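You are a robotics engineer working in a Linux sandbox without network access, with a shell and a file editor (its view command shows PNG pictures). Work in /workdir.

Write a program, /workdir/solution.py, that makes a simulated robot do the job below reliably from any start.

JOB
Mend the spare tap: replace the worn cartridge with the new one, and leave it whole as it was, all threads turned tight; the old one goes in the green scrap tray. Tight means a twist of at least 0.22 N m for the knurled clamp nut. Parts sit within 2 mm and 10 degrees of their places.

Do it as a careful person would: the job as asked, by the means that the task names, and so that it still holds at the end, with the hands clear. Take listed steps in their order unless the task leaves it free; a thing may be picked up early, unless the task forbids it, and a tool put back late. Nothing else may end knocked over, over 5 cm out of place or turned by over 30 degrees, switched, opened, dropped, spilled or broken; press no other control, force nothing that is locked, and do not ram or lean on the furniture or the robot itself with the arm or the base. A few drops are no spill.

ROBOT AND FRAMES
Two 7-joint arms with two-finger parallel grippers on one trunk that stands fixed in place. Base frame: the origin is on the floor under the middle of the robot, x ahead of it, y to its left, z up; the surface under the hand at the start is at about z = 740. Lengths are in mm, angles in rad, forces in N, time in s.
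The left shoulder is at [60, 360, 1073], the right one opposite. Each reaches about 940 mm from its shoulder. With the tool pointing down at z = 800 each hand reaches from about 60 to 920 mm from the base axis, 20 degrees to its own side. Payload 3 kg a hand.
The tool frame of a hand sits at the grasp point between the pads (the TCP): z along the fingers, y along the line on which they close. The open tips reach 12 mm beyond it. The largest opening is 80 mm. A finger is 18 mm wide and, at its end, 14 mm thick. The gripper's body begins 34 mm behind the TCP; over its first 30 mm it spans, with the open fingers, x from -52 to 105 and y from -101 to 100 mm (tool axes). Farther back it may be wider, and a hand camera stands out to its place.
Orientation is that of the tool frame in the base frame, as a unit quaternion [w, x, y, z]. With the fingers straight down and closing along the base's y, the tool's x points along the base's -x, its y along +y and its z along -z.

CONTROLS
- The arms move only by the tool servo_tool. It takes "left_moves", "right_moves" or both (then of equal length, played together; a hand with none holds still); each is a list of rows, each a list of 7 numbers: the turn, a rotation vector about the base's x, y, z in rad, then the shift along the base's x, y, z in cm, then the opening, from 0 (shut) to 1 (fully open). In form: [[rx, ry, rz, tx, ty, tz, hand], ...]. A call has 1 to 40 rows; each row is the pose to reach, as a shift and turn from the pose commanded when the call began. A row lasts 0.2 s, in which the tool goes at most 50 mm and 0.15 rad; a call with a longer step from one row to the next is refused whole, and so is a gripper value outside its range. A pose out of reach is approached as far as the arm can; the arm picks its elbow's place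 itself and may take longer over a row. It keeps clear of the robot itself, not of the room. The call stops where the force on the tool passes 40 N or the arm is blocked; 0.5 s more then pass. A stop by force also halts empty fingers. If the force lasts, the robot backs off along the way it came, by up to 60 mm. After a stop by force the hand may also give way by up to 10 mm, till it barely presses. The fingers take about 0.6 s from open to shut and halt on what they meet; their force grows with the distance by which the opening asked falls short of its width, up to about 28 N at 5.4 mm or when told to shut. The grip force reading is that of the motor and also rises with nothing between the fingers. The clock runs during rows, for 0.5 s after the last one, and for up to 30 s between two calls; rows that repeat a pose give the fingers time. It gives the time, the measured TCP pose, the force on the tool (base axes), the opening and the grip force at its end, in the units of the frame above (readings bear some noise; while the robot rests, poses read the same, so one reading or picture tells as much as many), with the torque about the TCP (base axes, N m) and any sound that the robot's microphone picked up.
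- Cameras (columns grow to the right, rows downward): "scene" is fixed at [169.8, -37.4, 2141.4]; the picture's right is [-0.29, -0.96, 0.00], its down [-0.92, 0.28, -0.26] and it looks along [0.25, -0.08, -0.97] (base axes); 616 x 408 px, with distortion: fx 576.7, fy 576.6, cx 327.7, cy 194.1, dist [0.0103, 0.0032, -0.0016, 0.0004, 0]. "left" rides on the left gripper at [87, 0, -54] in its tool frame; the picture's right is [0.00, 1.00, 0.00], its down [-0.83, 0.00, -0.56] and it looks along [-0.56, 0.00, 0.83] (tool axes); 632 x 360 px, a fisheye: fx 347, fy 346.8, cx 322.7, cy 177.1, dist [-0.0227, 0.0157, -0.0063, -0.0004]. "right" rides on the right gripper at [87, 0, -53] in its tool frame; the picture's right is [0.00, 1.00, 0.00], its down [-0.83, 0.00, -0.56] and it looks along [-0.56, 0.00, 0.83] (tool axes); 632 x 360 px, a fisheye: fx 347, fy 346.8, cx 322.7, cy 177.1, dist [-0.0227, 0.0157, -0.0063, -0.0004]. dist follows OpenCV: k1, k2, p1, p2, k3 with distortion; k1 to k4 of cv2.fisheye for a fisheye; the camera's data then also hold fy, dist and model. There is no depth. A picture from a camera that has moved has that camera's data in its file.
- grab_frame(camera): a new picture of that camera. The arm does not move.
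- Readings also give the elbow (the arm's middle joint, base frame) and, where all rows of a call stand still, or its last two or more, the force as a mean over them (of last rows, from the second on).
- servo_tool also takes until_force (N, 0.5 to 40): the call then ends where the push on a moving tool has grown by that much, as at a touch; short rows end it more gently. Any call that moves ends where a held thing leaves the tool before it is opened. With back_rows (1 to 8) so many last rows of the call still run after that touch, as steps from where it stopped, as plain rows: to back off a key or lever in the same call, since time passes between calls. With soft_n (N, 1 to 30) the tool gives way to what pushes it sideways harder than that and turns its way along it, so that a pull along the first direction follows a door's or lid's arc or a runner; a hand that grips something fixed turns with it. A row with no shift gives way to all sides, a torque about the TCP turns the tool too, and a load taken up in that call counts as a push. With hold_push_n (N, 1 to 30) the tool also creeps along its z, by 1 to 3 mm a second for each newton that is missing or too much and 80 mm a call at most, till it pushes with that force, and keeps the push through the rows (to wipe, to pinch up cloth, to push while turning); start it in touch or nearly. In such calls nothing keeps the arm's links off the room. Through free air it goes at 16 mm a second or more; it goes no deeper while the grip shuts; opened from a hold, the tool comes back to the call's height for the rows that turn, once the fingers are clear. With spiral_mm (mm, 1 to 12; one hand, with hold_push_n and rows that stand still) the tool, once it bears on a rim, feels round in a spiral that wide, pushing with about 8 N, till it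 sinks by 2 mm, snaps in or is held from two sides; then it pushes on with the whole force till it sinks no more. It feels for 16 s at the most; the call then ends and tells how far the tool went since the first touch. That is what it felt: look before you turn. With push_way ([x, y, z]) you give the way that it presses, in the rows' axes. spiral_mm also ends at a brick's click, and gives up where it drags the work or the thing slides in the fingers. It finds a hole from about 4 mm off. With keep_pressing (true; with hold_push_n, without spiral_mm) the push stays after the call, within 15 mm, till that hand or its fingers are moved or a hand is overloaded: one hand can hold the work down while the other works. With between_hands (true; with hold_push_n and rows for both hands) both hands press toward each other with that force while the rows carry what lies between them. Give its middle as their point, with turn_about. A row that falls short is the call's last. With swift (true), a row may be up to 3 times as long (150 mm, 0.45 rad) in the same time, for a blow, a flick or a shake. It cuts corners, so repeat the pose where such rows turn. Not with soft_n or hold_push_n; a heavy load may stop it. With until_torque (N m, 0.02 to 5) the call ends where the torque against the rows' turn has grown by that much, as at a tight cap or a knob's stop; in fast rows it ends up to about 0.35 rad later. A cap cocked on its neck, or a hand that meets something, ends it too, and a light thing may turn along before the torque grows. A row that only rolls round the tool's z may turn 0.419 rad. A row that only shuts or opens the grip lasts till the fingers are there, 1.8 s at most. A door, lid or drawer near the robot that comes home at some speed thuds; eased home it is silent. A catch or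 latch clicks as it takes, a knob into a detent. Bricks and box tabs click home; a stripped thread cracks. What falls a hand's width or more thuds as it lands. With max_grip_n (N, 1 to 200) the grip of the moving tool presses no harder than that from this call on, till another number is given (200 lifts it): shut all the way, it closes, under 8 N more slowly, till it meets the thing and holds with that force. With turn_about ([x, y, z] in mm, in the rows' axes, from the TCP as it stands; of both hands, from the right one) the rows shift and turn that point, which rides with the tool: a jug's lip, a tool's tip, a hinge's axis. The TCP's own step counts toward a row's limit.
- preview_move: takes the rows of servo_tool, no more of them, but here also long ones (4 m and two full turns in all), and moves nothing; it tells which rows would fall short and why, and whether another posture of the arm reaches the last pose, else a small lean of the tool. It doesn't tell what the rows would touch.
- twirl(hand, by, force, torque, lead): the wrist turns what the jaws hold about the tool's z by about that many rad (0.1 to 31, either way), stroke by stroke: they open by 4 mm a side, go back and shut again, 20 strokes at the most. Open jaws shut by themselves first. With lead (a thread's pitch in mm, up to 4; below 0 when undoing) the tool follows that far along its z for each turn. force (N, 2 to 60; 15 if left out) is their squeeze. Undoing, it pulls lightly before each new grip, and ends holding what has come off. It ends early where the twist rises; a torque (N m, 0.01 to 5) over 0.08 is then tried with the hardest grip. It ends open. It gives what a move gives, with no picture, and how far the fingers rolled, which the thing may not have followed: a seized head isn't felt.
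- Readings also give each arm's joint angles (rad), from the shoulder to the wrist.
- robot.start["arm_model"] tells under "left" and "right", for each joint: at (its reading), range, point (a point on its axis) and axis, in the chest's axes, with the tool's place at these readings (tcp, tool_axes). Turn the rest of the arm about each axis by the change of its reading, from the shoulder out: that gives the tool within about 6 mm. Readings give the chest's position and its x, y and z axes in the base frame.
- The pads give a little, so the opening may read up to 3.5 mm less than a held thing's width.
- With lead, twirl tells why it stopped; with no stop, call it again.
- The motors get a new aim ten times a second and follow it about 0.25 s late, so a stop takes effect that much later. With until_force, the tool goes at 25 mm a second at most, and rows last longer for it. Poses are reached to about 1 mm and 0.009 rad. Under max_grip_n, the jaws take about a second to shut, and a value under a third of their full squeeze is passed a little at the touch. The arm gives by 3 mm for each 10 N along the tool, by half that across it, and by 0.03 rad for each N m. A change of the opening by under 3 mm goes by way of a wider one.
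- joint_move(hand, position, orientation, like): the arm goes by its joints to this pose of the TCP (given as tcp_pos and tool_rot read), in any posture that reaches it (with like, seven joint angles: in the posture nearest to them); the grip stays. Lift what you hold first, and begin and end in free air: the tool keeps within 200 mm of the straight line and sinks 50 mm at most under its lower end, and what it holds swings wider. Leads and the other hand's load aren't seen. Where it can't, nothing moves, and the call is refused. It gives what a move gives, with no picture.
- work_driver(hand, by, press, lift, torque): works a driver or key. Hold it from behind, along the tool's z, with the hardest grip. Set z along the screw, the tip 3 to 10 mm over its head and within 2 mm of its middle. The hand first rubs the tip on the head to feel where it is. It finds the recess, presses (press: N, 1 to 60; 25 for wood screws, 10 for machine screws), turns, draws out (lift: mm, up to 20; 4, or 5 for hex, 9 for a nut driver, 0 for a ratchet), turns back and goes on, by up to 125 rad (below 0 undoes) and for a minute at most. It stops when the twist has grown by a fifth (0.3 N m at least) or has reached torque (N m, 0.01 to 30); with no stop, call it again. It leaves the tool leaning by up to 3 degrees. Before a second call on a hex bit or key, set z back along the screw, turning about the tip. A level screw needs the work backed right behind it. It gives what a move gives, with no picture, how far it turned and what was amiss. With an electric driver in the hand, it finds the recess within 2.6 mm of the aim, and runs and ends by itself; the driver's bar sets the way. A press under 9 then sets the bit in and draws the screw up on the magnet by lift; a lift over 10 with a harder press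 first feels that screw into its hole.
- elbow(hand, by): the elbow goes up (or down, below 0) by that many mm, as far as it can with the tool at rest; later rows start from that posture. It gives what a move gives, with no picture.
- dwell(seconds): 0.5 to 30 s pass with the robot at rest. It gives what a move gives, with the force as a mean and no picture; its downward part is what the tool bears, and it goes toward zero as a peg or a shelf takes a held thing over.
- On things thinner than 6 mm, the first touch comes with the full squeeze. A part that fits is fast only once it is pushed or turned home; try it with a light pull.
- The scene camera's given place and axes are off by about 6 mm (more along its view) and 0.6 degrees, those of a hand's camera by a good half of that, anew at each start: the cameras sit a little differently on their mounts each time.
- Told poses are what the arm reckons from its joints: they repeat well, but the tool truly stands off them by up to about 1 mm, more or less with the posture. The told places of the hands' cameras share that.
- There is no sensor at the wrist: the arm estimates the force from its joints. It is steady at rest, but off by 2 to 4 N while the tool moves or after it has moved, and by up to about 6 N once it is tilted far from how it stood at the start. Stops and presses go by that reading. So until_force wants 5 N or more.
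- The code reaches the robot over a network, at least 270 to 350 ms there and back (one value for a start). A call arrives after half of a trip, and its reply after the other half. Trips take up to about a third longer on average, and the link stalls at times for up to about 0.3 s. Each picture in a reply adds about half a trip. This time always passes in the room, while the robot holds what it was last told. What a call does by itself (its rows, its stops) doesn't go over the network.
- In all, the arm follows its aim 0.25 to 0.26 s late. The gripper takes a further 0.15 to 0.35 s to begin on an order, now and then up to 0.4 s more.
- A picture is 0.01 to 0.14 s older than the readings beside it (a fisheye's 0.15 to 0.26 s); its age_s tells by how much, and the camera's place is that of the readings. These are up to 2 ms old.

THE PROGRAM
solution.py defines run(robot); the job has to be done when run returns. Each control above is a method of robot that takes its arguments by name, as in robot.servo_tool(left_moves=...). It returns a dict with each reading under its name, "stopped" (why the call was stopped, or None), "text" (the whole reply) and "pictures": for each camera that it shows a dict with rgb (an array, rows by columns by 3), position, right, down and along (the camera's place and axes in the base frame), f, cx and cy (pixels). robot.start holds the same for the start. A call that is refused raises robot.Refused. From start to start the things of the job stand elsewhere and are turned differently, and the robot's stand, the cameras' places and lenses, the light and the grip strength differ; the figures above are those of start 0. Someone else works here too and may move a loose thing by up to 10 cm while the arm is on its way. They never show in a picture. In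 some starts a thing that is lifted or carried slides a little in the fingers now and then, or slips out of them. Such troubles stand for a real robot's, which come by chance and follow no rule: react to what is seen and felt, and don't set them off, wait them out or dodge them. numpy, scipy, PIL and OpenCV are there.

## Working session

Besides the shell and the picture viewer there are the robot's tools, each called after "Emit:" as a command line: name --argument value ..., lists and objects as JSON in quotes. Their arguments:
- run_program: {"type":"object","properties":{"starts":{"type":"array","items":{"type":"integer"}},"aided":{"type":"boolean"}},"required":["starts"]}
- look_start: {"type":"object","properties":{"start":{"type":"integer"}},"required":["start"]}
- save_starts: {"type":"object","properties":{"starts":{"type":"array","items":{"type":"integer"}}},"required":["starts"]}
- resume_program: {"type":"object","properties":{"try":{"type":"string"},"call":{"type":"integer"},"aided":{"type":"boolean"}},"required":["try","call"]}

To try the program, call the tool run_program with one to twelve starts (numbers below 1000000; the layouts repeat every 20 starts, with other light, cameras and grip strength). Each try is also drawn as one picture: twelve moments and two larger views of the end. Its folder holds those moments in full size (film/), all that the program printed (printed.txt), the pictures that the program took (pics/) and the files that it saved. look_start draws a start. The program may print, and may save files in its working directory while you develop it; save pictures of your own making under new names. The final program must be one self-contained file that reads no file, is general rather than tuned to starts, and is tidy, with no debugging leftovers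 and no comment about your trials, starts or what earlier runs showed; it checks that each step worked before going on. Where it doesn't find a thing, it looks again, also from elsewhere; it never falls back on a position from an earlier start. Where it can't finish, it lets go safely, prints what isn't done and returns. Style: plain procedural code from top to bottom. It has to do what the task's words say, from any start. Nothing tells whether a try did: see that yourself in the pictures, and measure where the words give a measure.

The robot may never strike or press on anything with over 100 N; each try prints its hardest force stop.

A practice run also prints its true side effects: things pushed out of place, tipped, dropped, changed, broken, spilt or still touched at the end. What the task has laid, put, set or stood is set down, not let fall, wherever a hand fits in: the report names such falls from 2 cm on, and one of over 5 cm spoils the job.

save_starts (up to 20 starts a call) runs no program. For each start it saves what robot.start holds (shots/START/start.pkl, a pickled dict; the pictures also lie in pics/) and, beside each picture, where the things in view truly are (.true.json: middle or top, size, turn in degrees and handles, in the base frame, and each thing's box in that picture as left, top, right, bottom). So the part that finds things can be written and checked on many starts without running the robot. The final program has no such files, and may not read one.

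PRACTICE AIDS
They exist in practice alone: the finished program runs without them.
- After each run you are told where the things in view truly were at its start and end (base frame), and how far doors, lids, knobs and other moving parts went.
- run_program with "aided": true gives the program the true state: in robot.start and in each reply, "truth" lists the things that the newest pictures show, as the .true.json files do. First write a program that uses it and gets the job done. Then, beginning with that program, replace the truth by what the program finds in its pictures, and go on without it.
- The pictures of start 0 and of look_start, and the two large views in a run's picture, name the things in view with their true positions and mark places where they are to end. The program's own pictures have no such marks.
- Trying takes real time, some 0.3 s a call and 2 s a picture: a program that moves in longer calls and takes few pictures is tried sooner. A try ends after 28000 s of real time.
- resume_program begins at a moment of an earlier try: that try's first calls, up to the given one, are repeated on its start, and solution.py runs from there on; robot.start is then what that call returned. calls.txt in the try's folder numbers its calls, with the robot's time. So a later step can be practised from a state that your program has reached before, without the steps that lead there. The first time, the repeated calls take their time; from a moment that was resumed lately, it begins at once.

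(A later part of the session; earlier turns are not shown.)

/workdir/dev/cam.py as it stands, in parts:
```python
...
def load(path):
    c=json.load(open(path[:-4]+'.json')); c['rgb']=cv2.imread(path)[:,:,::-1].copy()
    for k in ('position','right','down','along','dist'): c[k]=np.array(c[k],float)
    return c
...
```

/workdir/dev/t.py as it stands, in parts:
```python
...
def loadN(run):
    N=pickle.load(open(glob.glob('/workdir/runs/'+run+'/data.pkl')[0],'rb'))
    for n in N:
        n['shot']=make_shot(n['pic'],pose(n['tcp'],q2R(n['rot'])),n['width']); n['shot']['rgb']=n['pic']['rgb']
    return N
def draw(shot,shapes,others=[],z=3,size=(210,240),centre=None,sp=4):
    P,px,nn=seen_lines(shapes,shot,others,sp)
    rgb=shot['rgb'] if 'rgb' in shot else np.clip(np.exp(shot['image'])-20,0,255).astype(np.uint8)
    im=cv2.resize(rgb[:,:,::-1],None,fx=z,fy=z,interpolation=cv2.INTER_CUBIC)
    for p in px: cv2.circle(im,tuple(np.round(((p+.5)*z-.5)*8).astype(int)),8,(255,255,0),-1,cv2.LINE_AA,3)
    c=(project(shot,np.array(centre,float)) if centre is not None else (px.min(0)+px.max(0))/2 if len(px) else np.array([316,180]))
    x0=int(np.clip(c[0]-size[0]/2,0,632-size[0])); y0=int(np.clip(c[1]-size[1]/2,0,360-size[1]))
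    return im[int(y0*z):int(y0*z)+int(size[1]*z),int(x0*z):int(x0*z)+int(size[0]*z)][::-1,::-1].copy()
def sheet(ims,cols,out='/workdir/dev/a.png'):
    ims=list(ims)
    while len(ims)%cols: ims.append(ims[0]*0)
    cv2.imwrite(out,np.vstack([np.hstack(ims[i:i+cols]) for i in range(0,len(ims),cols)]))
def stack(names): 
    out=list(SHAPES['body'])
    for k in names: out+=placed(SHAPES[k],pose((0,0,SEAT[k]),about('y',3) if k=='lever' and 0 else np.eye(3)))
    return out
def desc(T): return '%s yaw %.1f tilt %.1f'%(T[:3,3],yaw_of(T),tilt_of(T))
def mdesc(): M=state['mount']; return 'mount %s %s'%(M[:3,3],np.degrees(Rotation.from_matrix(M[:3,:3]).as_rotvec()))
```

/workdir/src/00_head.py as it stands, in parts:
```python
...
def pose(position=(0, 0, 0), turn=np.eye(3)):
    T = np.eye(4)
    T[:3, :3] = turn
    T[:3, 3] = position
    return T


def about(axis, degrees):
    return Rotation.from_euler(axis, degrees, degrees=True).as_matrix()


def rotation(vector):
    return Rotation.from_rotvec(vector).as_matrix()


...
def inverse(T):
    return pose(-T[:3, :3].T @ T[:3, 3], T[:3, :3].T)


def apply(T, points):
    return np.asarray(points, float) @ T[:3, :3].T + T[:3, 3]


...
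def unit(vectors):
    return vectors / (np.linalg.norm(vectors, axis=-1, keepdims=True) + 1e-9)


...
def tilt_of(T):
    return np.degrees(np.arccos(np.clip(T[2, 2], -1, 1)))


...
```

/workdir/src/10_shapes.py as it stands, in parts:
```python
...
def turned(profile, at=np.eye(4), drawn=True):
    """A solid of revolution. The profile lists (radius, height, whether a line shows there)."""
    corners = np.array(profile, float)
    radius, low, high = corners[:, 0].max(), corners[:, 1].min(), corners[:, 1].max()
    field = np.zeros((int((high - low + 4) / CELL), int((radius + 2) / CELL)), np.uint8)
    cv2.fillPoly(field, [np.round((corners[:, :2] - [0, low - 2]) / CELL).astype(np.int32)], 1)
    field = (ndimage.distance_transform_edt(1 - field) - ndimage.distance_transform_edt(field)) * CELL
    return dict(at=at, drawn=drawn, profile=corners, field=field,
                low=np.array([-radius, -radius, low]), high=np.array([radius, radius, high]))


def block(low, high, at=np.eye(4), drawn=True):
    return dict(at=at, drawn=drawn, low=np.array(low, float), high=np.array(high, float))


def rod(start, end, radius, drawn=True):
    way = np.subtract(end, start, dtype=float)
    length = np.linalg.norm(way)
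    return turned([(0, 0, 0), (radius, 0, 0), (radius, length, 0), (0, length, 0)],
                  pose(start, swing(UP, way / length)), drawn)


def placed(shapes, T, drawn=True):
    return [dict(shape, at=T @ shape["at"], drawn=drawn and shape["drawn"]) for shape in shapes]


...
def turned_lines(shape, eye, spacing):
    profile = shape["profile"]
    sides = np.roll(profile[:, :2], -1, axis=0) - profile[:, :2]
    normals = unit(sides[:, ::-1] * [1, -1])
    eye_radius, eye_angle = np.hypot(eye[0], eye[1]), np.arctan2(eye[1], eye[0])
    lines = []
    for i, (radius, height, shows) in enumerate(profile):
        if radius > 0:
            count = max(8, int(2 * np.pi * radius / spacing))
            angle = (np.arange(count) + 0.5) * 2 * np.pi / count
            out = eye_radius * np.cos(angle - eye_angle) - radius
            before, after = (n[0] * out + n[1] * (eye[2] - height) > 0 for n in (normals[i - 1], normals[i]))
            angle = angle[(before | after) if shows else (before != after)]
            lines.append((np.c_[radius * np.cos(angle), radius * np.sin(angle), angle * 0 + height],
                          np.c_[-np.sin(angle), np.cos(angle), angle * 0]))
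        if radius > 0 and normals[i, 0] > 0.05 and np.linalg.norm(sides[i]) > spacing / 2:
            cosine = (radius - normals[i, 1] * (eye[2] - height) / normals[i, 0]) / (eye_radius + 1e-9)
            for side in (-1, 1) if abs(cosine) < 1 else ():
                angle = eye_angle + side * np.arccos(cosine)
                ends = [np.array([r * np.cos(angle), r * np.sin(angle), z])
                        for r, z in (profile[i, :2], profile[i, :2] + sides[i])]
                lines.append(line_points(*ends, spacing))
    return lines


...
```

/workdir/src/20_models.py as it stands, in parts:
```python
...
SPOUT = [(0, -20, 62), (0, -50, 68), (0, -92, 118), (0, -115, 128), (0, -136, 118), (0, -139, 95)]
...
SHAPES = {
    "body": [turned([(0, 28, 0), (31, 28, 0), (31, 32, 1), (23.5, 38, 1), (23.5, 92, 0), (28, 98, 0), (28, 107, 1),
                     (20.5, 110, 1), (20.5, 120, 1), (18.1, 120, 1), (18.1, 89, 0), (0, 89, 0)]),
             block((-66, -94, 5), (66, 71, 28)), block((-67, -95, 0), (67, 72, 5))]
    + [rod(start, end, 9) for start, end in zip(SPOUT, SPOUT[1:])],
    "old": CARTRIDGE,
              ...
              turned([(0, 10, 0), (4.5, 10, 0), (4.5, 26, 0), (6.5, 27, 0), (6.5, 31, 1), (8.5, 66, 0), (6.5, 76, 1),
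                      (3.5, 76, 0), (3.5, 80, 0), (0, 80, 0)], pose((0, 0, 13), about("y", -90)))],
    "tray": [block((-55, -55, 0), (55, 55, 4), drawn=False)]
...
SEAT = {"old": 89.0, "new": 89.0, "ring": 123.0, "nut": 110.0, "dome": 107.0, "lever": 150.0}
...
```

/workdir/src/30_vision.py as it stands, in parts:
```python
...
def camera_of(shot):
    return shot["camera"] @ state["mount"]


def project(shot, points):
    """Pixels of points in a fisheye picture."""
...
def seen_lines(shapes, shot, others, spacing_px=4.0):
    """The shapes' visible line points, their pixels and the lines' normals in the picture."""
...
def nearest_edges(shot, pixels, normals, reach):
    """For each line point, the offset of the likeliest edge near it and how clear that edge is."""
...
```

View /workdir/dev/a.png

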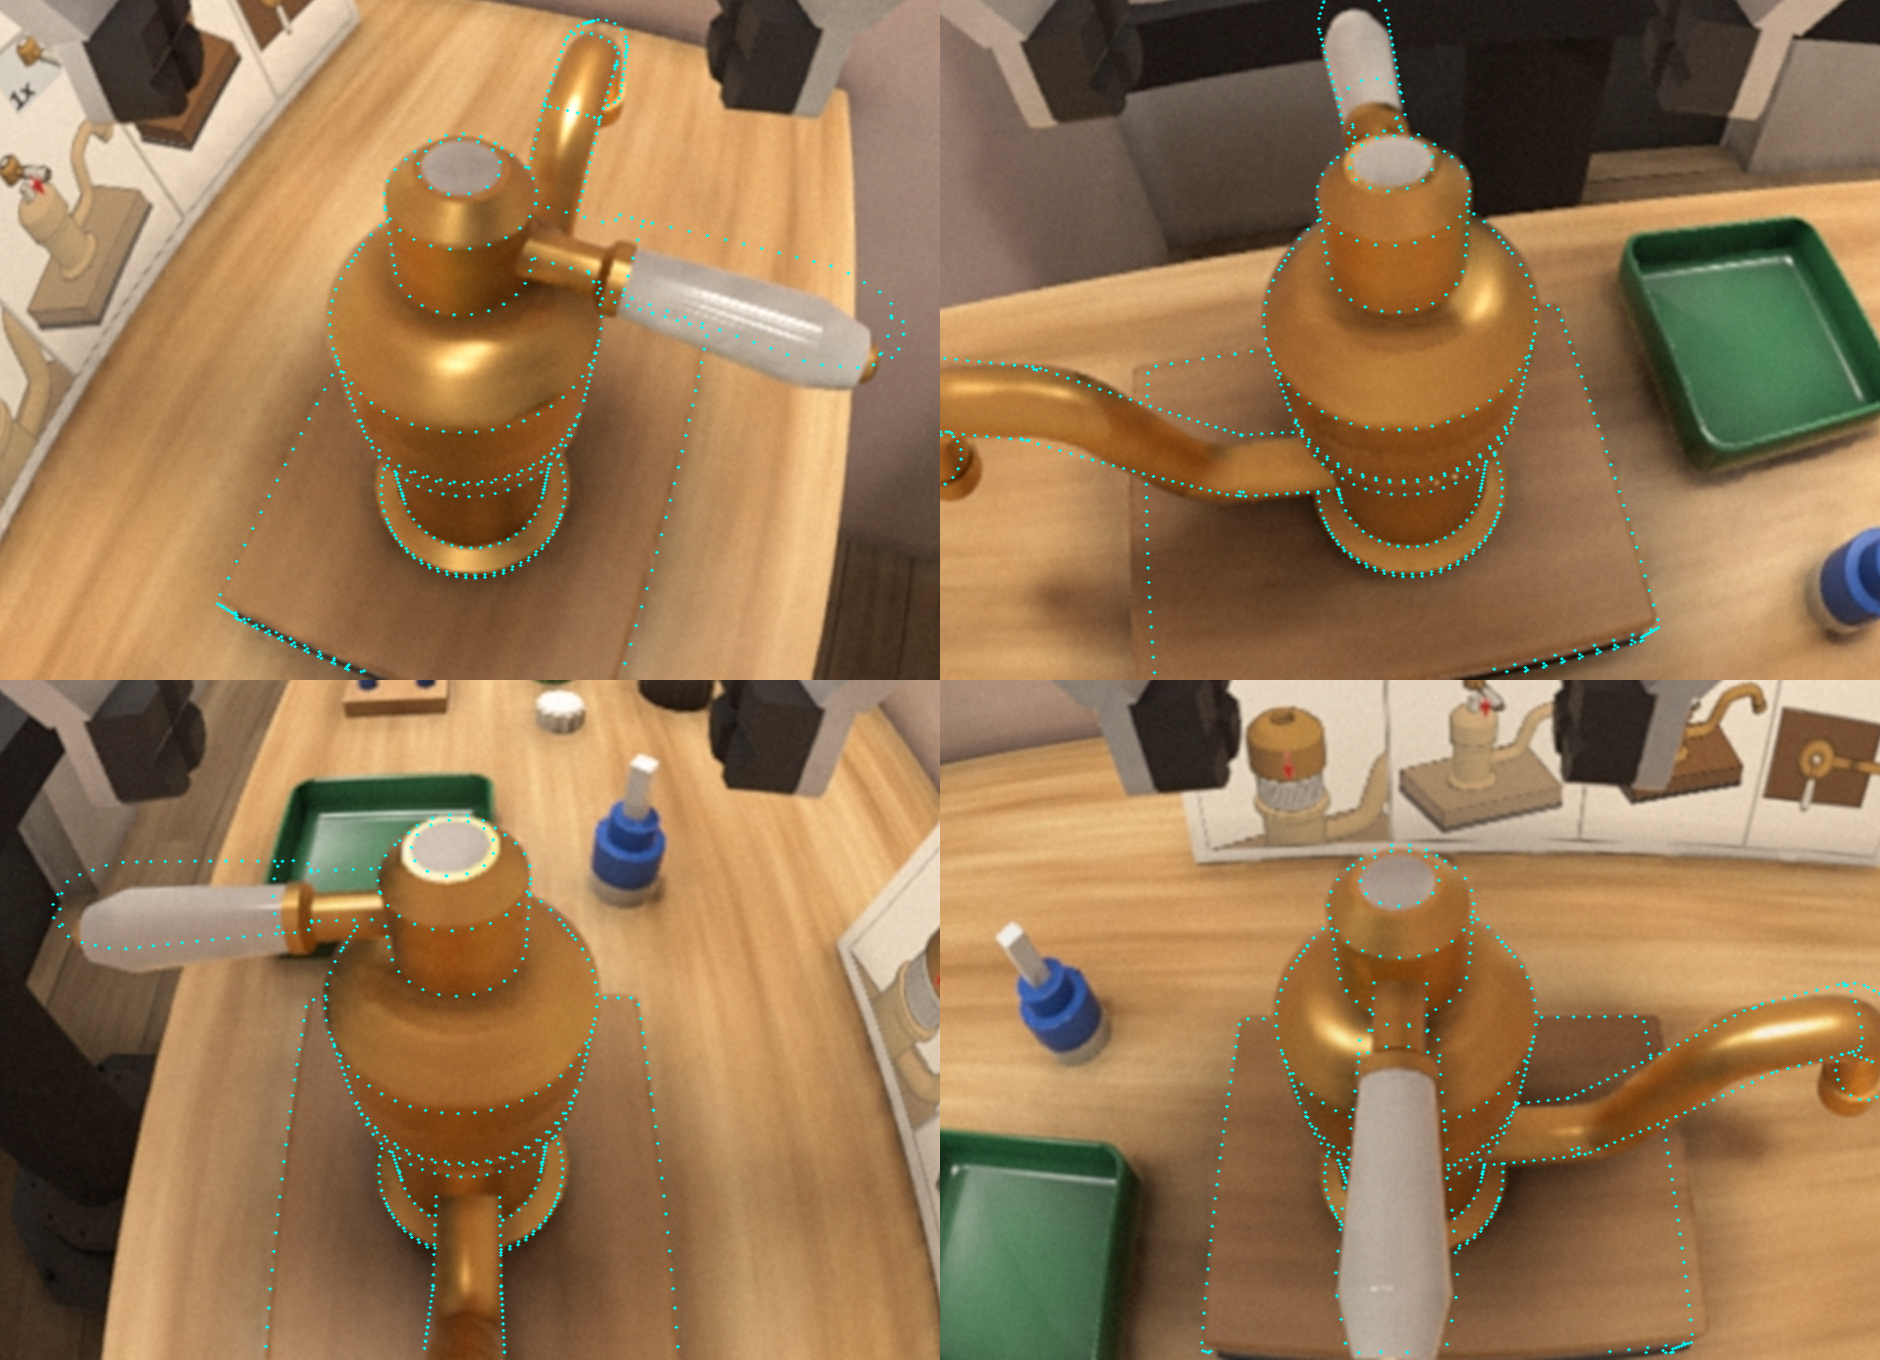

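```bash
cd /workdir && sed -i 's/block((-66, -94, 5), (66, 71, 28)), block((-67, -95, 0), (67, 72, 5))/block((-65, -100, 5), (65, 70, 28)), block((-67, -102, 0), (67, 72, 5))/; s/pose((0, 0, 13), about("y", -90))/pose((0, 0, 9), about("y", -90))/' src/20_models.py && cat >> dev/t.py <<'E'
HALF=dict(old=39,new=39,ring=4.5,nut=13,dome=21.5,lever=12,tray=14)
def true_pose(k,t):
    c=np.array(t['centre'],float)
    if k=='body':
        R=about('z',t['yaw']+90); return pose([*(c-R@[0,-38,0])[:2],740],R)
    if k=='lever':
        R=about('z',t['yaw']+90)@about('y',-t['tilt']); return pose(c-R@[-33.5,0,12],R)
    R=about('z',t['yaw'])@about('y',t['tilt']); return pose(c-R@[0,0,HALF[k]],R)
def world(n): return {k:true_pose(k,t) for k,t in n['truth'].items()}
E
cat > dev/bundle.py <<'E'
exec(open('/workdir/dev/t.py').read())
import scipy.sparse as sp, scipy.sparse.linalg as spl
runs={'010_start2':range(57),'010_start1':range(45),'010_start3':range(11),'010_start16':range(19)}
var={};x=[];sig=[]
def V(key,s):
    if key not in var: var[key]=len(x); x.extend([0.]*len(s)); sig.extend(s)
    return np.arange(var[key],var[key]+len(s))
obs=[];M={}
for r,idx in runs.items():
    N=loadN(r); state['mount']=np.eye(4); T=world(N[2])['body']
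    S=stack(['old','ring','nut','dome'])+placed(SHAPES['lever'],pose((0,0,150.6),about('y',-3)))
    T=fit(S,T,[N[i]['shot'] for i in range(8)],[],(5,5,1e-3,1e-5,1e-5,.1),reaches=(8,8,6,4,3,2,1.5,1),mount_freedom=(4,4,4,.007,.007,.007))
    M[r]=state['mount']; print(r,desc(T),mdesc(),len(N))
    for i in idx:
        if i>=len(N): break
        n=N[i]; W=world(n)
        if 'body' not in W or abs(n['truth']['body']['yaw']+90)>0.5: continue
        for k in W:
            if k in SEAT and np.linalg.norm(W[k][:3,3]-apply(W['body'],(0,0,SEAT[k])))<1.8 and n['held']!=k:
                W[k][:3,3]=apply(W['body'],(0,0,SEAT[k]+(.6 if k=='lever' else 0)))
        obs.append(dict(run=r,i=i,shot=n['shot'],W=W,cam0=n['shot']['camera'].copy(),held=n['held']))
base={k:[dict(s) for s in v] for k,v in SHAPES.items() if k!='old'}
def delta(key,s): return np.array(x)[V(key,s)] if key in var else np.array(s)*0
def dp(T,d): return pose(T[:3,3]+d[:3],rotation(d[3:])@T[:3,:3])
def shapes_now():
    out={}
    for k,v in base.items():
        out[k]=[]
        for j,s in enumerate(v):
            at=s['at']@pose(delta((k,j,'at'),[1,1,1]))
            if 'field' in s:
                p=s['profile'].copy(); p[:,:2]+=delta((k,j),[1]*(2*len(p))).reshape(-1,2)*np.c_[p[:,0]>0,np.ones(len(p))]
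                out[k].append(turned(p,at,s['drawn']))
            else:
                d=delta((k,j),[1]*6); out[k].append(block(s['low']+d[:3],s['high']+d[3:],at,s['drawn']))
    out['old']=out['new']; return out
PS=[.5,.5,.25,.006,.006,.02]; CS=[.4,.4,.4,.002,.002,.002]; MS=[3,3,3,.005,.005,.005]
for it,reach in enumerate((4,3,2.5,2,1.5,1.2,1,1)):
    SH=shapes_now(); rows=[];cols=[];vals=[];gap=[];wt=[];nr=0; stat={}
    for o in obs:
        shot=o['shot']; d=delta(('m',o['run']),MS); state['mount']=M[o['run']]@pose(d[:3],rotation(d[3:]))
        d=delta(('c',o['run'],o['i']),CS); shot['camera']=o['cam0']@pose(d[:3],rotation(d[3:])); cam=camera_of(shot)
        P={k:dp(T,delta(('p',o['run'],o['i'],k),PS)) for k,T in o['W'].items()}; o['P']=P; o['mount']=state['mount']
        allsh=[s for k in P for s in placed(SH[k],P[k])]
        for k in P:
            if np.linalg.norm(P[k][:3,3]-cam[:3,3])>380 or tilt_of(P[k])>6: continue
            kk='new' if k=='old' else k
            for j,s in enumerate(placed(SH[k],P[k])):
                if not s['drawn']: continue
                pts,px,nn=seen_lines([s],shot,allsh)
                if len(pts)<3: continue
                off,cl=nearest_edges(shot,px,nn,reach)
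                sl=np.stack([((project(shot,pts+0.01*a)-px)*nn).sum(1)*100 for a in np.eye(3)],1)
                Jc=np.c_[-sl@cam[:3,:3],-np.cross(pts-cam[:3,3],sl)@cam[:3,:3]]
                ps=list(PS)
                if k==o['held']: ps=[1,1,1,.02,.02,.02]
                if k=='lever': ps[3]=ps[4]=.015
                if k=='body': ps=[.3,.3,.01,1e-4,1e-4,.005]
                bl=[(V(('m',o['run']),MS),Jc),(V(('c',o['run'],o['i']),CS),Jc),(V(('p',o['run'],o['i'],k),ps),np.c_[sl,np.cross(pts-P[k][:3,3],sl)])]
                L=apply(inverse(s['at']),pts); a=sl@s['at'][:3,:3]
                if 'field' in s:
                    p=s['profile'][:,:2]; q=np.c_[np.hypot(L[:,0],L[:,1]),L[:,2]]; e=np.roll(p,-1,0)-p
                    t=np.clip(((q[:,None]-p)*e).sum(2)/((e*e).sum(1)+1e-9),0,1); dd=np.linalg.norm(q[:,None]-p-t[...,None]*e,axis=2); b=dd.argmin(1); ar=np.arange(len(q)); t=t[ar,b]
                    g=np.c_[(a[:,:2]*unit(L[:,:2])).sum(1),a[:,2]]; J=np.zeros((len(q),len(p),2)); J[ar,b]+=g*(1-t)[:,None]; J[ar,(b+1)%len(p)]+=g*t[:,None]
                    bl.append((V((kk,j),[.15]*(2*len(p))),J.reshape(len(q),-1)))
                    if j>0: bl.append((V((kk,j,'at'),[.5,.5,.5]),a))
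                    for v in range(len(p)):
                        m=(np.linalg.norm(q-p[v],axis=1)<1e-3); stat.setdefault((k,j,v),[]).extend((np.sqrt(cl)*np.exp(-.5*(off/.9)**2))[m])
                else:
                    bl.append((V((kk,j),[.3]*6),np.c_[a*(abs(L-s['low'])<1e-3),a*(abs(L-s['high'])<1e-3)]))
                for c,J in bl:
                    rr,cc=np.meshgrid(np.arange(len(pts))+nr,c,indexing='ij'); rows.append(rr.ravel()); cols.append(cc.ravel()); vals.append(J.ravel())
                gap.append(off); wt.append(cl); nr+=len(pts)
    J=sp.csr_matrix((np.concatenate(vals),(np.concatenate(rows),np.concatenate(cols))),shape=(nr,len(x))); gap=np.concatenate(gap); wt=np.concatenate(wt); st=np.zeros(len(x)); K=1/np.array(sig)**2
    for sc in (1,.8,.6,.5):
        w=wt/(1+((gap-J@st)/(sc*reach))**2)**2/max(1,reach)
        st=spl.spsolve((J.T@sp.diags(w)@J+sp.diags(K)).tocsc(),J.T@(w*gap)-K*np.array(x))
    x[:]=list(np.array(x)+st); print(it,nr,len(x),'sup',np.mean(np.sqrt(wt)*np.exp(-.5*(gap/.9)**2)),flush=True)
SH=shapes_now()
for k in base:
    for j,s in enumerate(SH[k]):
        print(k,j,'at',s['at'][:3,3],end=' ')
        if 'field' in s: print(' '.join('(%.1f,%.1f,%d|%d:%.2f)'%(*p,len(stat.get((k,j,v),[])),np.mean(stat.get((k,j,v),[]) or [0])) for v,p in enumerate(s['profile'])))
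        else: print(s['low'],s['high'])
for r in runs:
    d=delta(('m',r),MS); state['mount']=M[r]@pose(d[:3],rotation(d[3:])); print(r,mdesc()); M[r]=state['mount']
pickle.dump((M,[(o['run'],o['i'],o['P'],o['shot']['camera'],o['mount']) for o in obs],SH),open('dev/bundle.pkl','wb'))
E
time python3 dev/bundle.py
```

```text
010_start2 [ 560.04 -237.29  740.  ] yaw 0.2 tilt 0.0 mount [-4.93 -0.61  7.13] [ 0.2   0.01 -0.06] 57
010_start1 [ 510.37 -187.09  740.  ] yaw 0.2 tilt 0.0 mount [-2.45  2.58 -3.18] [-0.1   0.08  0.01] 47
010_start3 [ 610.15 -186.66  740.  ] yaw 0.3 tilt 0.0 mount [ 3.13 -3.03  1.76] [-0.04 -0.17 -0.26] 17
010_start16 [ 510.14 -286.77  740.  ] yaw 0.1 tilt 0.0 mount [1.48 3.43 2.61] [-0.29  0.25  0.11] 17
0 77055 3394 sup 0.3332358208005115
1 73420 3400 sup 0.5814552271909197
2 73319 3400 sup 0.6069172118435329
3 73239 3400 sup 0.613605522630042
4 73104 3400 sup 0.6162464695754031
5 73087 3400 sup 0.6152346530216525
6 72841 3400 sup 0.6131260077053479
7 72890 3400 sup 0.609422618499248
body 0 at [0. 0. 0.] (0.0,28.0,0|0:0.00) (31.0,28.0,0|0:0.00) (31.2,32.4,1|2351:0.49) (23.8,38.3,1|1410:0.52) (23.7,92.0,0|15:0.16) (28.0,98.1,0|1048:0.45) (29.0,106.5,1|2168:0.61) (20.7,110.0,1|410:0.31) (20.3,120.1,1|604:0.29) (18.4,119.7,1|514:0.59) (18.1,89.0,0|0:0.00) (0.0,89.0,0|0:0.00)
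body 1 at [0. 0. 0.] [-64.1  -99.37   5.  ] [64.82 69.76 31.93]
body 2 at [0. 0. 0.] [ -67.07 -102.15    0.2 ] [66.88 72.03  5.86]
body 3 at [  0.01 -20.36  60.24] (0.0,0.0,0|0:0.00) (8.8,0.0,0|0:0.00) (9.0,30.6,0|208:0.06) (0.0,30.6,0|0:0.00)
body 4 at [  0.37 -49.41  68.76] (0.0,0.0,0|0:0.00) (8.5,0.0,0|686:0.08) (8.8,65.3,0|255:0.08) (0.0,65.3,0|0:0.00)
body 5 at [  0.23 -92.94 118.43] (0.0,0.0,0|0:0.00) (8.7,0.0,0|278:0.07) (9.0,25.2,0|645:0.09) (0.0,25.1,0|0:0.00)
body 6 at [   0.07 -113.04  124.9 ] (0.0,0.0,0|0:0.00) (9.1,0.0,0|19:0.41) (8.6,23.2,0|477:0.07) (0.0,23.3,0|0:0.00)
body 7 at [   0.43 -131.81  117.83] (0.0,0.0,0|0:0.00) (8.8,0.0,0|292:0.06) (8.9,23.1,0|548:0.55) (0.0,23.2,0|0:0.00)
new 0 at [0. 0. 0.] (0.0,0.0,0|0:0.00) (17.1,0.2,1|409:0.66) (17.0,14.0,1|407:0.93) (17.2,33.6,1|921:0.74) (11.8,34.0,1|408:0.73) (12.2,47.2,1|792:0.58) (0.0,48.0,0|0:0.00)
new 1 at [0. 0. 0.] [-5.05 -5.01 48.32] [ 4.93  4.92 77.55]
ring 0 at [0. 0. 0.] (12.8,0.4,1|181:0.72) (17.0,0.2,1|387:0.83) (17.3,8.5,1|743:0.78) (12.7,9.0,1|547:0.60)
nut 0 at [0. 0. 0.] (21.6,0.1,1|97:0.80) (24.7,0.1,1|740:0.74) (24.6,25.3,1|1529:0.81) (12.5,25.7,1|833:0.89) (12.8,22.3,1|299:0.47) (21.5,22.0,0|0:0.00)
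dome 0 at [0. 0. 0.] (25.9,-0.1,1|56:0.54) (28.9,-0.5,1|1908:0.55) (28.8,29.0,1|3536:0.60) (23.1,37.1,0|345:0.62) (14.1,43.1,0|28:0.30) (8.7,42.5,1|523:0.91) (9.4,41.3,0|110:0.67) (14.0,41.0,0|0:0.00) (26.0,28.0,0|0:0.00)
lever 0 at [0. 0. 0.] (0.0,0.0,0|0:0.00) (12.9,-0.3,1|809:0.69) (12.8,18.5,1|1677:0.72) (8.2,23.9,0|162:0.50) (6.6,24.1,1|929:0.74) (0.0,24.0,0|0:0.00)
lever 1 at [-0.24 -0.01  8.22] (0.0,10.0,0|0:0.00) (4.5,10.0,0|0:0.00) (4.5,26.1,0|67:0.38) (6.5,27.4,0|311:0.61) (6.3,30.8,1|581:0.81) (8.6,65.9,0|74:0.85) (6.0,76.0,1|632:0.63) (3.6,76.0,0|16:0.22) (3.4,79.7,0|216:0.61) (0.0,80.0,0|0:0.00)
tray 0 at [0. 0. 0.] [-55. -55.   0.] [55. 55.  4.]
tray 1 at [0. 0. 0.] [ 53.73 -50.08   0.  ] [53.77 48.95 25.97]
tray 2 at [0. 0. 0.] [ 52.85 -49.24   0.  ] [52.9 50.  27.2]
tray 3 at [0. 0. 0.] [ 53.09 -50.07   0.  ] [53.18 49.87 27.05]
tray 4 at [0. 0. 0.] [ 52.75 -49.96   0.  ] [52.93 49.88 28.  ]
010_start2 mount [-4.56 -0.86  6.44] [-0.01  0.01  0.24]
010_start1 mount [-2.26  2.67 -2.83] [-0.07  0.09  0.21]
010_start3 mount [ 2.99 -3.56  1.3 ] [-0.21 -0.14 -0.15]
010_start16 mount [1.75 3.75 2.71] [-0.25  0.13  0.2 ]
real	0m49.259s
user	0m47.994s
sys	0m1.344s
```

```bash
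cd /workdir && python3 - <<'E'
import re
s=open('src/10_shapes.py').read()
s=s.replace("""    return turned([(0, 0, 0), (radius, 0, 0), (radius, length, 0), (0, length, 0)],""","""    return turned([(0, 0, 0), (radius, 0, -1), (radius, length, -1), (0, length, 0)],""")
s=s.replace("        if radius > 0:\n            count","        if radius > 0 and shows >= 0:\n            count")
s=s.replace('''"""A solid of revolution. The profile lists (radius, height, whether a line shows there)."""''','''"""A solid of revolution. Its profile lists radius, height and how the circle there shows:
    1 as a line, 0 only against the background, -1 never."""''')
open('src/10_shapes.py','w').write(s)
s=open('src/20_models.py').read()
a=s.index('SPOUT ='); b=s.index('SEAT =')
s=s[:a]+'''SPOUT = [(0, -20, 60), (0, -44, 63), (0, -60, 78), (0, -90, 114), (0, -104, 125), (0, -120, 126), (0, -134, 116),
         (0, -138, 88)]
CARTRIDGE = [turned([(0, 0, 0), (17.2, 0.2, 1), (17.2, 14, 1), (17.2, 33.6, 1), (11.9, 34, 1), (12, 47.4, 1), (0, 48, 0)]),
             block((-5, -5, 48), (5, 5, 77.6))]
SHAPES = {
    "body": [turned([(0, 32, 0), (31.2, 32, 0), (31.2, 34, 1), (23.7, 38.3, 1), (23.7, 92, -1), (28.5, 98, 0), (28.8, 106.5, 1),
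                     (20.6, 110, -1), (20.4, 120, 0), (18.3, 119.7, 1), (18.1, 89, 0), (0, 89, 0)]),
             block((-65, -100, 6), (65, 70, 32)), block((-67, -102, 0), (67, 72, 6))]
    + [rod(start, end, 9) for start, end in zip(SPOUT, SPOUT[1:])],
    "old": CARTRIDGE,
    "new": CARTRIDGE,
    "ring": [turned([(12.7, 0.2, 1), (17, 0.2, 1), (17.1, 8.7, 1), (12.7, 8.8, 1)])],
    "nut": [turned([(21.5, 0, 1), (24.6, 0.1, 1), (24.6, 25.4, 1), (12.5, 25.8, 1), (12.6, 22, 1), (21.5, 22, 0)])],
    "dome": [turned([(26, 0, 1), (28.7, -0.2, 1), (28.7, 29, 1), (23.1, 37.1, 0), (14.1, 43, 0), (8.7, 42.6, 1), (9, 41, 0),
                     (14, 41, 0), (26, 28, 0)])],
    "lever": [turned([(0, 0, 0), (12.9, -0.2, 1), (12.9, 18.5, 1), (8.2, 24, 0), (6.6, 24, 1), (0, 24, 0)]),
              turned([(0, 10, 0), (4.5, 10, -1), (4.5, 26, -1), (6.5, 27.4, 0), (6.3, 31, 1), (8.6, 66, 0), (6, 76, 1),
                      (3.5, 76, -1), (3.4, 80, 0), (0, 80, 0)], pose((0, 0, 8.2), about("y", -90)))],
    "tray": [block((-55, -55, 0), (55, 55, 4), drawn=False)]
    + [block((52, -48, 0), (54.5, 48, 28), pose(turn=about("z", angle))) for angle in (0, 90, 180, 270)],
}
'''+s[b:]
open('src/20_models.py','w').write(s)
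E
python3 dev/bundle.py | tail -26; cat > dev/t2.py <<'E'
exec(open('/workdir/dev/t.py').read())
M,O,SH=pickle.load(open('dev/bundle.pkl','rb')); N=loadN('010_start2')
ims=[]
for i,k,z in ((12,'dome',2),(45,'dome',3),(11,'dome',3),(25,'tray',2),(7,'spout',3),(4,'spout',3),(9,'lever',2),(2,'lever',2),(25,'body',2)):
    r,_,P,cam,state['mount']=[o for o in O if o[0]=='010_start2' and o[1]==i][0]; sh=N[i]['shot']; sh['camera']=cam
    al=[s for kk in P for s in placed(SH[kk],P[kk])]
    ims.append(draw(sh,placed(SH[k],P[k]) if k!='spout' else placed(SH['body'][3:],P['body']),al,z=z,size=(630//z,480//z),sp=6))
sheet(ims,3)
E
python3 dev/t2.py
```

```text
body 0 at [0. 0. 0.] (0.0,32.0,0|0:0.00) (31.1,32.0,0|0:0.00) (31.5,34.3,1|2351:0.59) (23.9,38.6,1|1362:0.52) (23.8,92.0,-1|0:0.00) (28.2,98.1,0|1066:0.44) (29.0,106.5,1|2167:0.63) (20.6,110.0,-1|0:0.00) (20.2,119.9,0|253:0.20) (18.5,119.2,1|509:0.73) (18.1,89.0,0|0:0.00) (0.0,89.0,0|0:0.00)
body 1 at [0. 0. 0.] [-64.67 -99.51   6.12] [64.55 69.64 32.78]
body 2 at [0. 0. 0.] [ -67.11 -101.97    0.53] [66.78 71.85  6.36]
body 3 at [  0.09 -19.85  61.31] (0.0,0.0,0|0:0.00) (8.9,0.0,-1|0:0.00) (9.0,24.2,-1|0:0.00) (0.0,24.2,0|0:0.00)
body 4 at [ -0.64 -45.52  61.26] (0.0,0.0,0|0:0.00) (9.1,-0.0,-1|0:0.00) (9.4,21.9,-1|0:0.00) (0.0,21.9,0|0:0.00)
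body 5 at [  0.22 -59.19  78.7 ] (0.0,0.0,0|0:0.00) (8.7,0.0,-1|0:0.00) (8.9,46.9,-1|0:0.00) (0.0,46.9,0|0:0.00)
body 6 at [  0.44 -89.4  114.77] (0.0,0.0,0|0:0.00) (8.9,0.0,-1|0:0.00) (9.0,17.8,-1|0:0.00) (0.0,17.8,0|0:0.00)
body 7 at [  -0.11 -104.11  123.34] (0.0,0.0,0|0:0.00) (8.8,0.0,-1|0:0.00) (8.9,16.0,-1|0:0.00) (0.0,16.0,0|0:0.00)
body 8 at [  -0.27 -118.2   123.69] (0.0,0.0,0|0:0.00) (9.0,0.0,-1|0:0.00) (8.6,17.2,-1|0:0.00) (0.0,17.2,0|0:0.00)
body 9 at [   1.33 -133.01  115.85] (0.0,0.0,0|0:0.00) (8.8,0.0,-1|0:0.00) (8.9,28.3,-1|0:0.00) (0.0,28.3,0|0:0.00)
new 0 at [0. 0. 0.] (0.0,0.0,0|0:0.00) (17.0,0.3,1|410:0.66) (16.9,13.9,1|407:0.93) (17.2,33.4,1|921:0.75) (11.9,34.0,1|410:0.72) (12.2,47.0,1|787:0.61) (0.0,48.0,0|0:0.00)
new 1 at [0. 0. 0.] [-5.07 -5.   48.22] [ 4.98  4.94 77.47]
ring 0 at [0. 0. 0.] (12.8,0.4,1|180:0.74) (17.1,0.2,1|388:0.83) (17.3,8.5,1|751:0.78) (12.7,9.0,1|549:0.60)
nut 0 at [0. 0. 0.] (21.5,0.0,1|96:0.81) (24.8,0.1,1|743:0.73) (24.6,25.2,1|1529:0.81) (12.5,25.6,1|836:0.89) (12.8,22.2,1|301:0.48) (21.5,22.0,0|0:0.00)
dome 0 at [0. 0. 0.] (25.9,-0.1,1|57:0.58) (28.9,-0.4,1|1913:0.57) (28.7,29.8,1|3601:0.63) (23.2,37.2,0|291:0.62) (14.1,43.1,0|27:0.26) (8.7,42.6,1|523:0.91) (9.4,41.3,0|108:0.61) (14.0,41.0,0|0:0.00) (26.0,28.0,0|0:0.00)
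lever 0 at [0. 0. 0.] (0.0,0.0,0|0:0.00) (12.8,-0.3,1|795:0.69) (12.9,18.6,1|1673:0.72) (8.2,24.0,0|160:0.52) (6.6,24.2,1|923:0.74) (0.0,24.0,0|0:0.00)
lever 1 at [-0.19 -0.01  8.39] (0.0,10.0,0|0:0.00) (4.5,10.0,-1|0:0.00) (4.5,26.1,-1|0:0.00) (6.6,27.6,0|295:0.65) (6.3,30.9,1|576:0.82) (8.6,65.9,0|76:0.85) (6.0,76.0,1|627:0.64) (3.5,76.0,-1|0:0.00) (3.3,79.8,0|211:0.63) (0.0,80.0,0|0:0.00)
tray 0 at [0. 0. 0.] [-55. -55.   0.] [55. 55.  4.]
tray 1 at [0. 0. 0.] [ 53.71 -48.1    0.  ] [53.74 47.62 26.27]
tray 2 at [0. 0. 0.] [ 52.96 -48.37   0.  ] [53.   48.   26.87]
tray 3 at [0. 0. 0.] [ 53.01 -47.83   0.  ] [53.08 47.64 27.38]
tray 4 at [0. 0. 0.] [ 52.69 -47.98   0.  ] [52.85 47.78 27.93]
010_start2 mount [-4.53 -0.97  6.22] [-0.06  0.01  0.24]
010_start1 mount [-2.22  2.75 -3.01] [-0.08  0.09  0.22]
010_start3 mount [ 3.04 -3.47  1.09] [-0.23 -0.14 -0.1 ]
010_start16 mount [1.81 3.7  2.52] [-0.29  0.14  0.19]
```

View /workdir/dev/a.png

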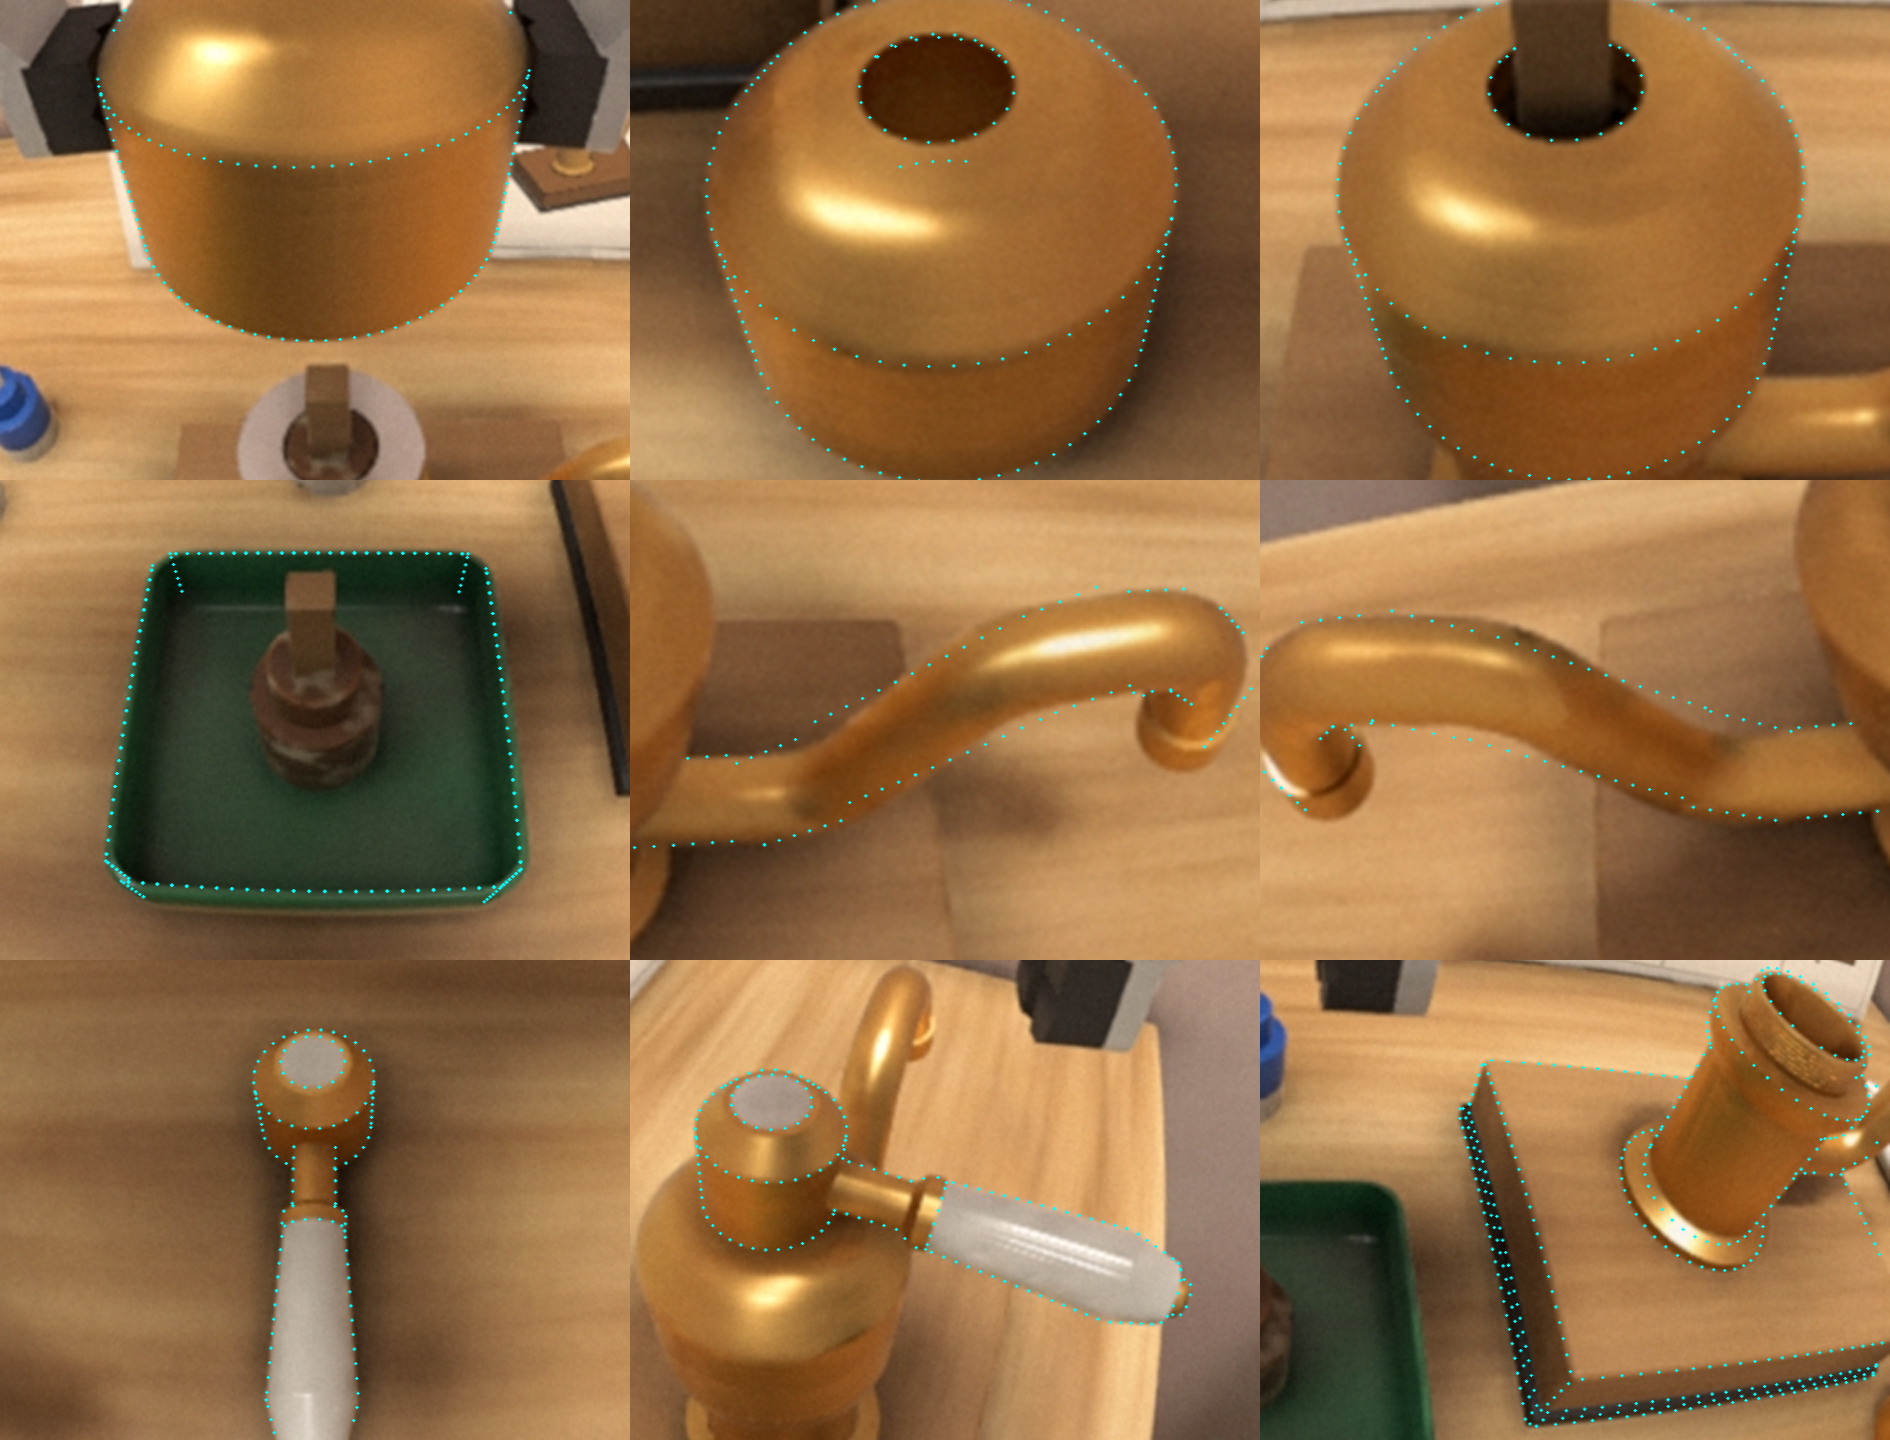

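```bash
cd /workdir && cat > dev/t3.py <<'E'
exec(open('/workdir/dev/t.py').read())
M,O,SH=pickle.load(open('dev/bundle.pkl','rb')); N=loadN('010_start2')
C=np.array([(0,-20,61),(0,-47,61),(0,-61,72),(0,-80,104),(0,-95,120),(0,-113,126),(0,-128,119),(0,-134,100),(0,-134,84)],float); C0=C.copy()
for reach in (5,4,3,2,2,1.5,1.5):
    A=[];b=[];w=[]
    for r,i,P,cam,state['mount'] in O:
        if r!='010_start2' or np.linalg.norm(cam[:3,3]-P['body'][:3,3])>400: continue
        sh=N[i]['shot']; sh['camera']=cam; rods=placed([rod(a,c,8.9) for a,c in zip(C,C[1:])],P['body'])
        al=[s for kk in P for s in placed(SH[kk][:3],P[kk])]+rods
        for j,s in enumerate(rods):
            try: pts,px,nn=seen_lines([s],sh,al)
            except Exception: continue
            if len(pts)<2: continue
            off,cl=nearest_edges(sh,px,nn,reach); sl=np.stack([((project(sh,pts+0.01*a)-px)*nn).sum(1)*100 for a in np.eye(3)],1)[:,1:]
            t=apply(inverse(s['at']),pts)[:,2:]/s['high'][2]; J=np.zeros((len(pts),len(C),2)); J[:,j]=sl*(1-t); J[:,j+1]=sl*t
            A.append(J.reshape(len(pts),-1)); b.append(off); w.append(cl/(1+(off/reach)**2)**2)
    A,b,w=map(np.concatenate,(A,b,w)); C[:,1:]+=np.linalg.solve(A.T@(A*w[:,None])+np.eye(A.shape[1])*20,A.T@(b*w)).reshape(-1,2); print(np.mean(w))
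print(np.round(C[:,1:]).tolist())
E
python3 dev/t3.py; python3 - <<'E'
import cv2,numpy as np,glob
ims=[cv2.resize(cv2.imread(f'/workdir/shots/{i}/pics/000_right.png')[::-1,::-1],None,fx=.6,fy=.6,interpolation=cv2.INTER_AREA) for i in range(20)]
cv2.imwrite('/workdir/dev/a.png',np.vstack([np.hstack(ims[i:i+5]) for i in range(0,20,5)]))
E
```

```text
0.6302561438209039
0.7077555921416753
0.6944741134732636
0.63634262502965
0.6465878989002347
0.5893839906169377
0.5931465627194307
[[-20.0, 64.0], [-50.0, 64.0], [-63.0, 69.0], [-80.0, 111.0], [-90.0, 120.0], [-115.0, 125.0], [-126.0, 119.0], [-134.0, 101.0], [-134.0, 84.0]]
```

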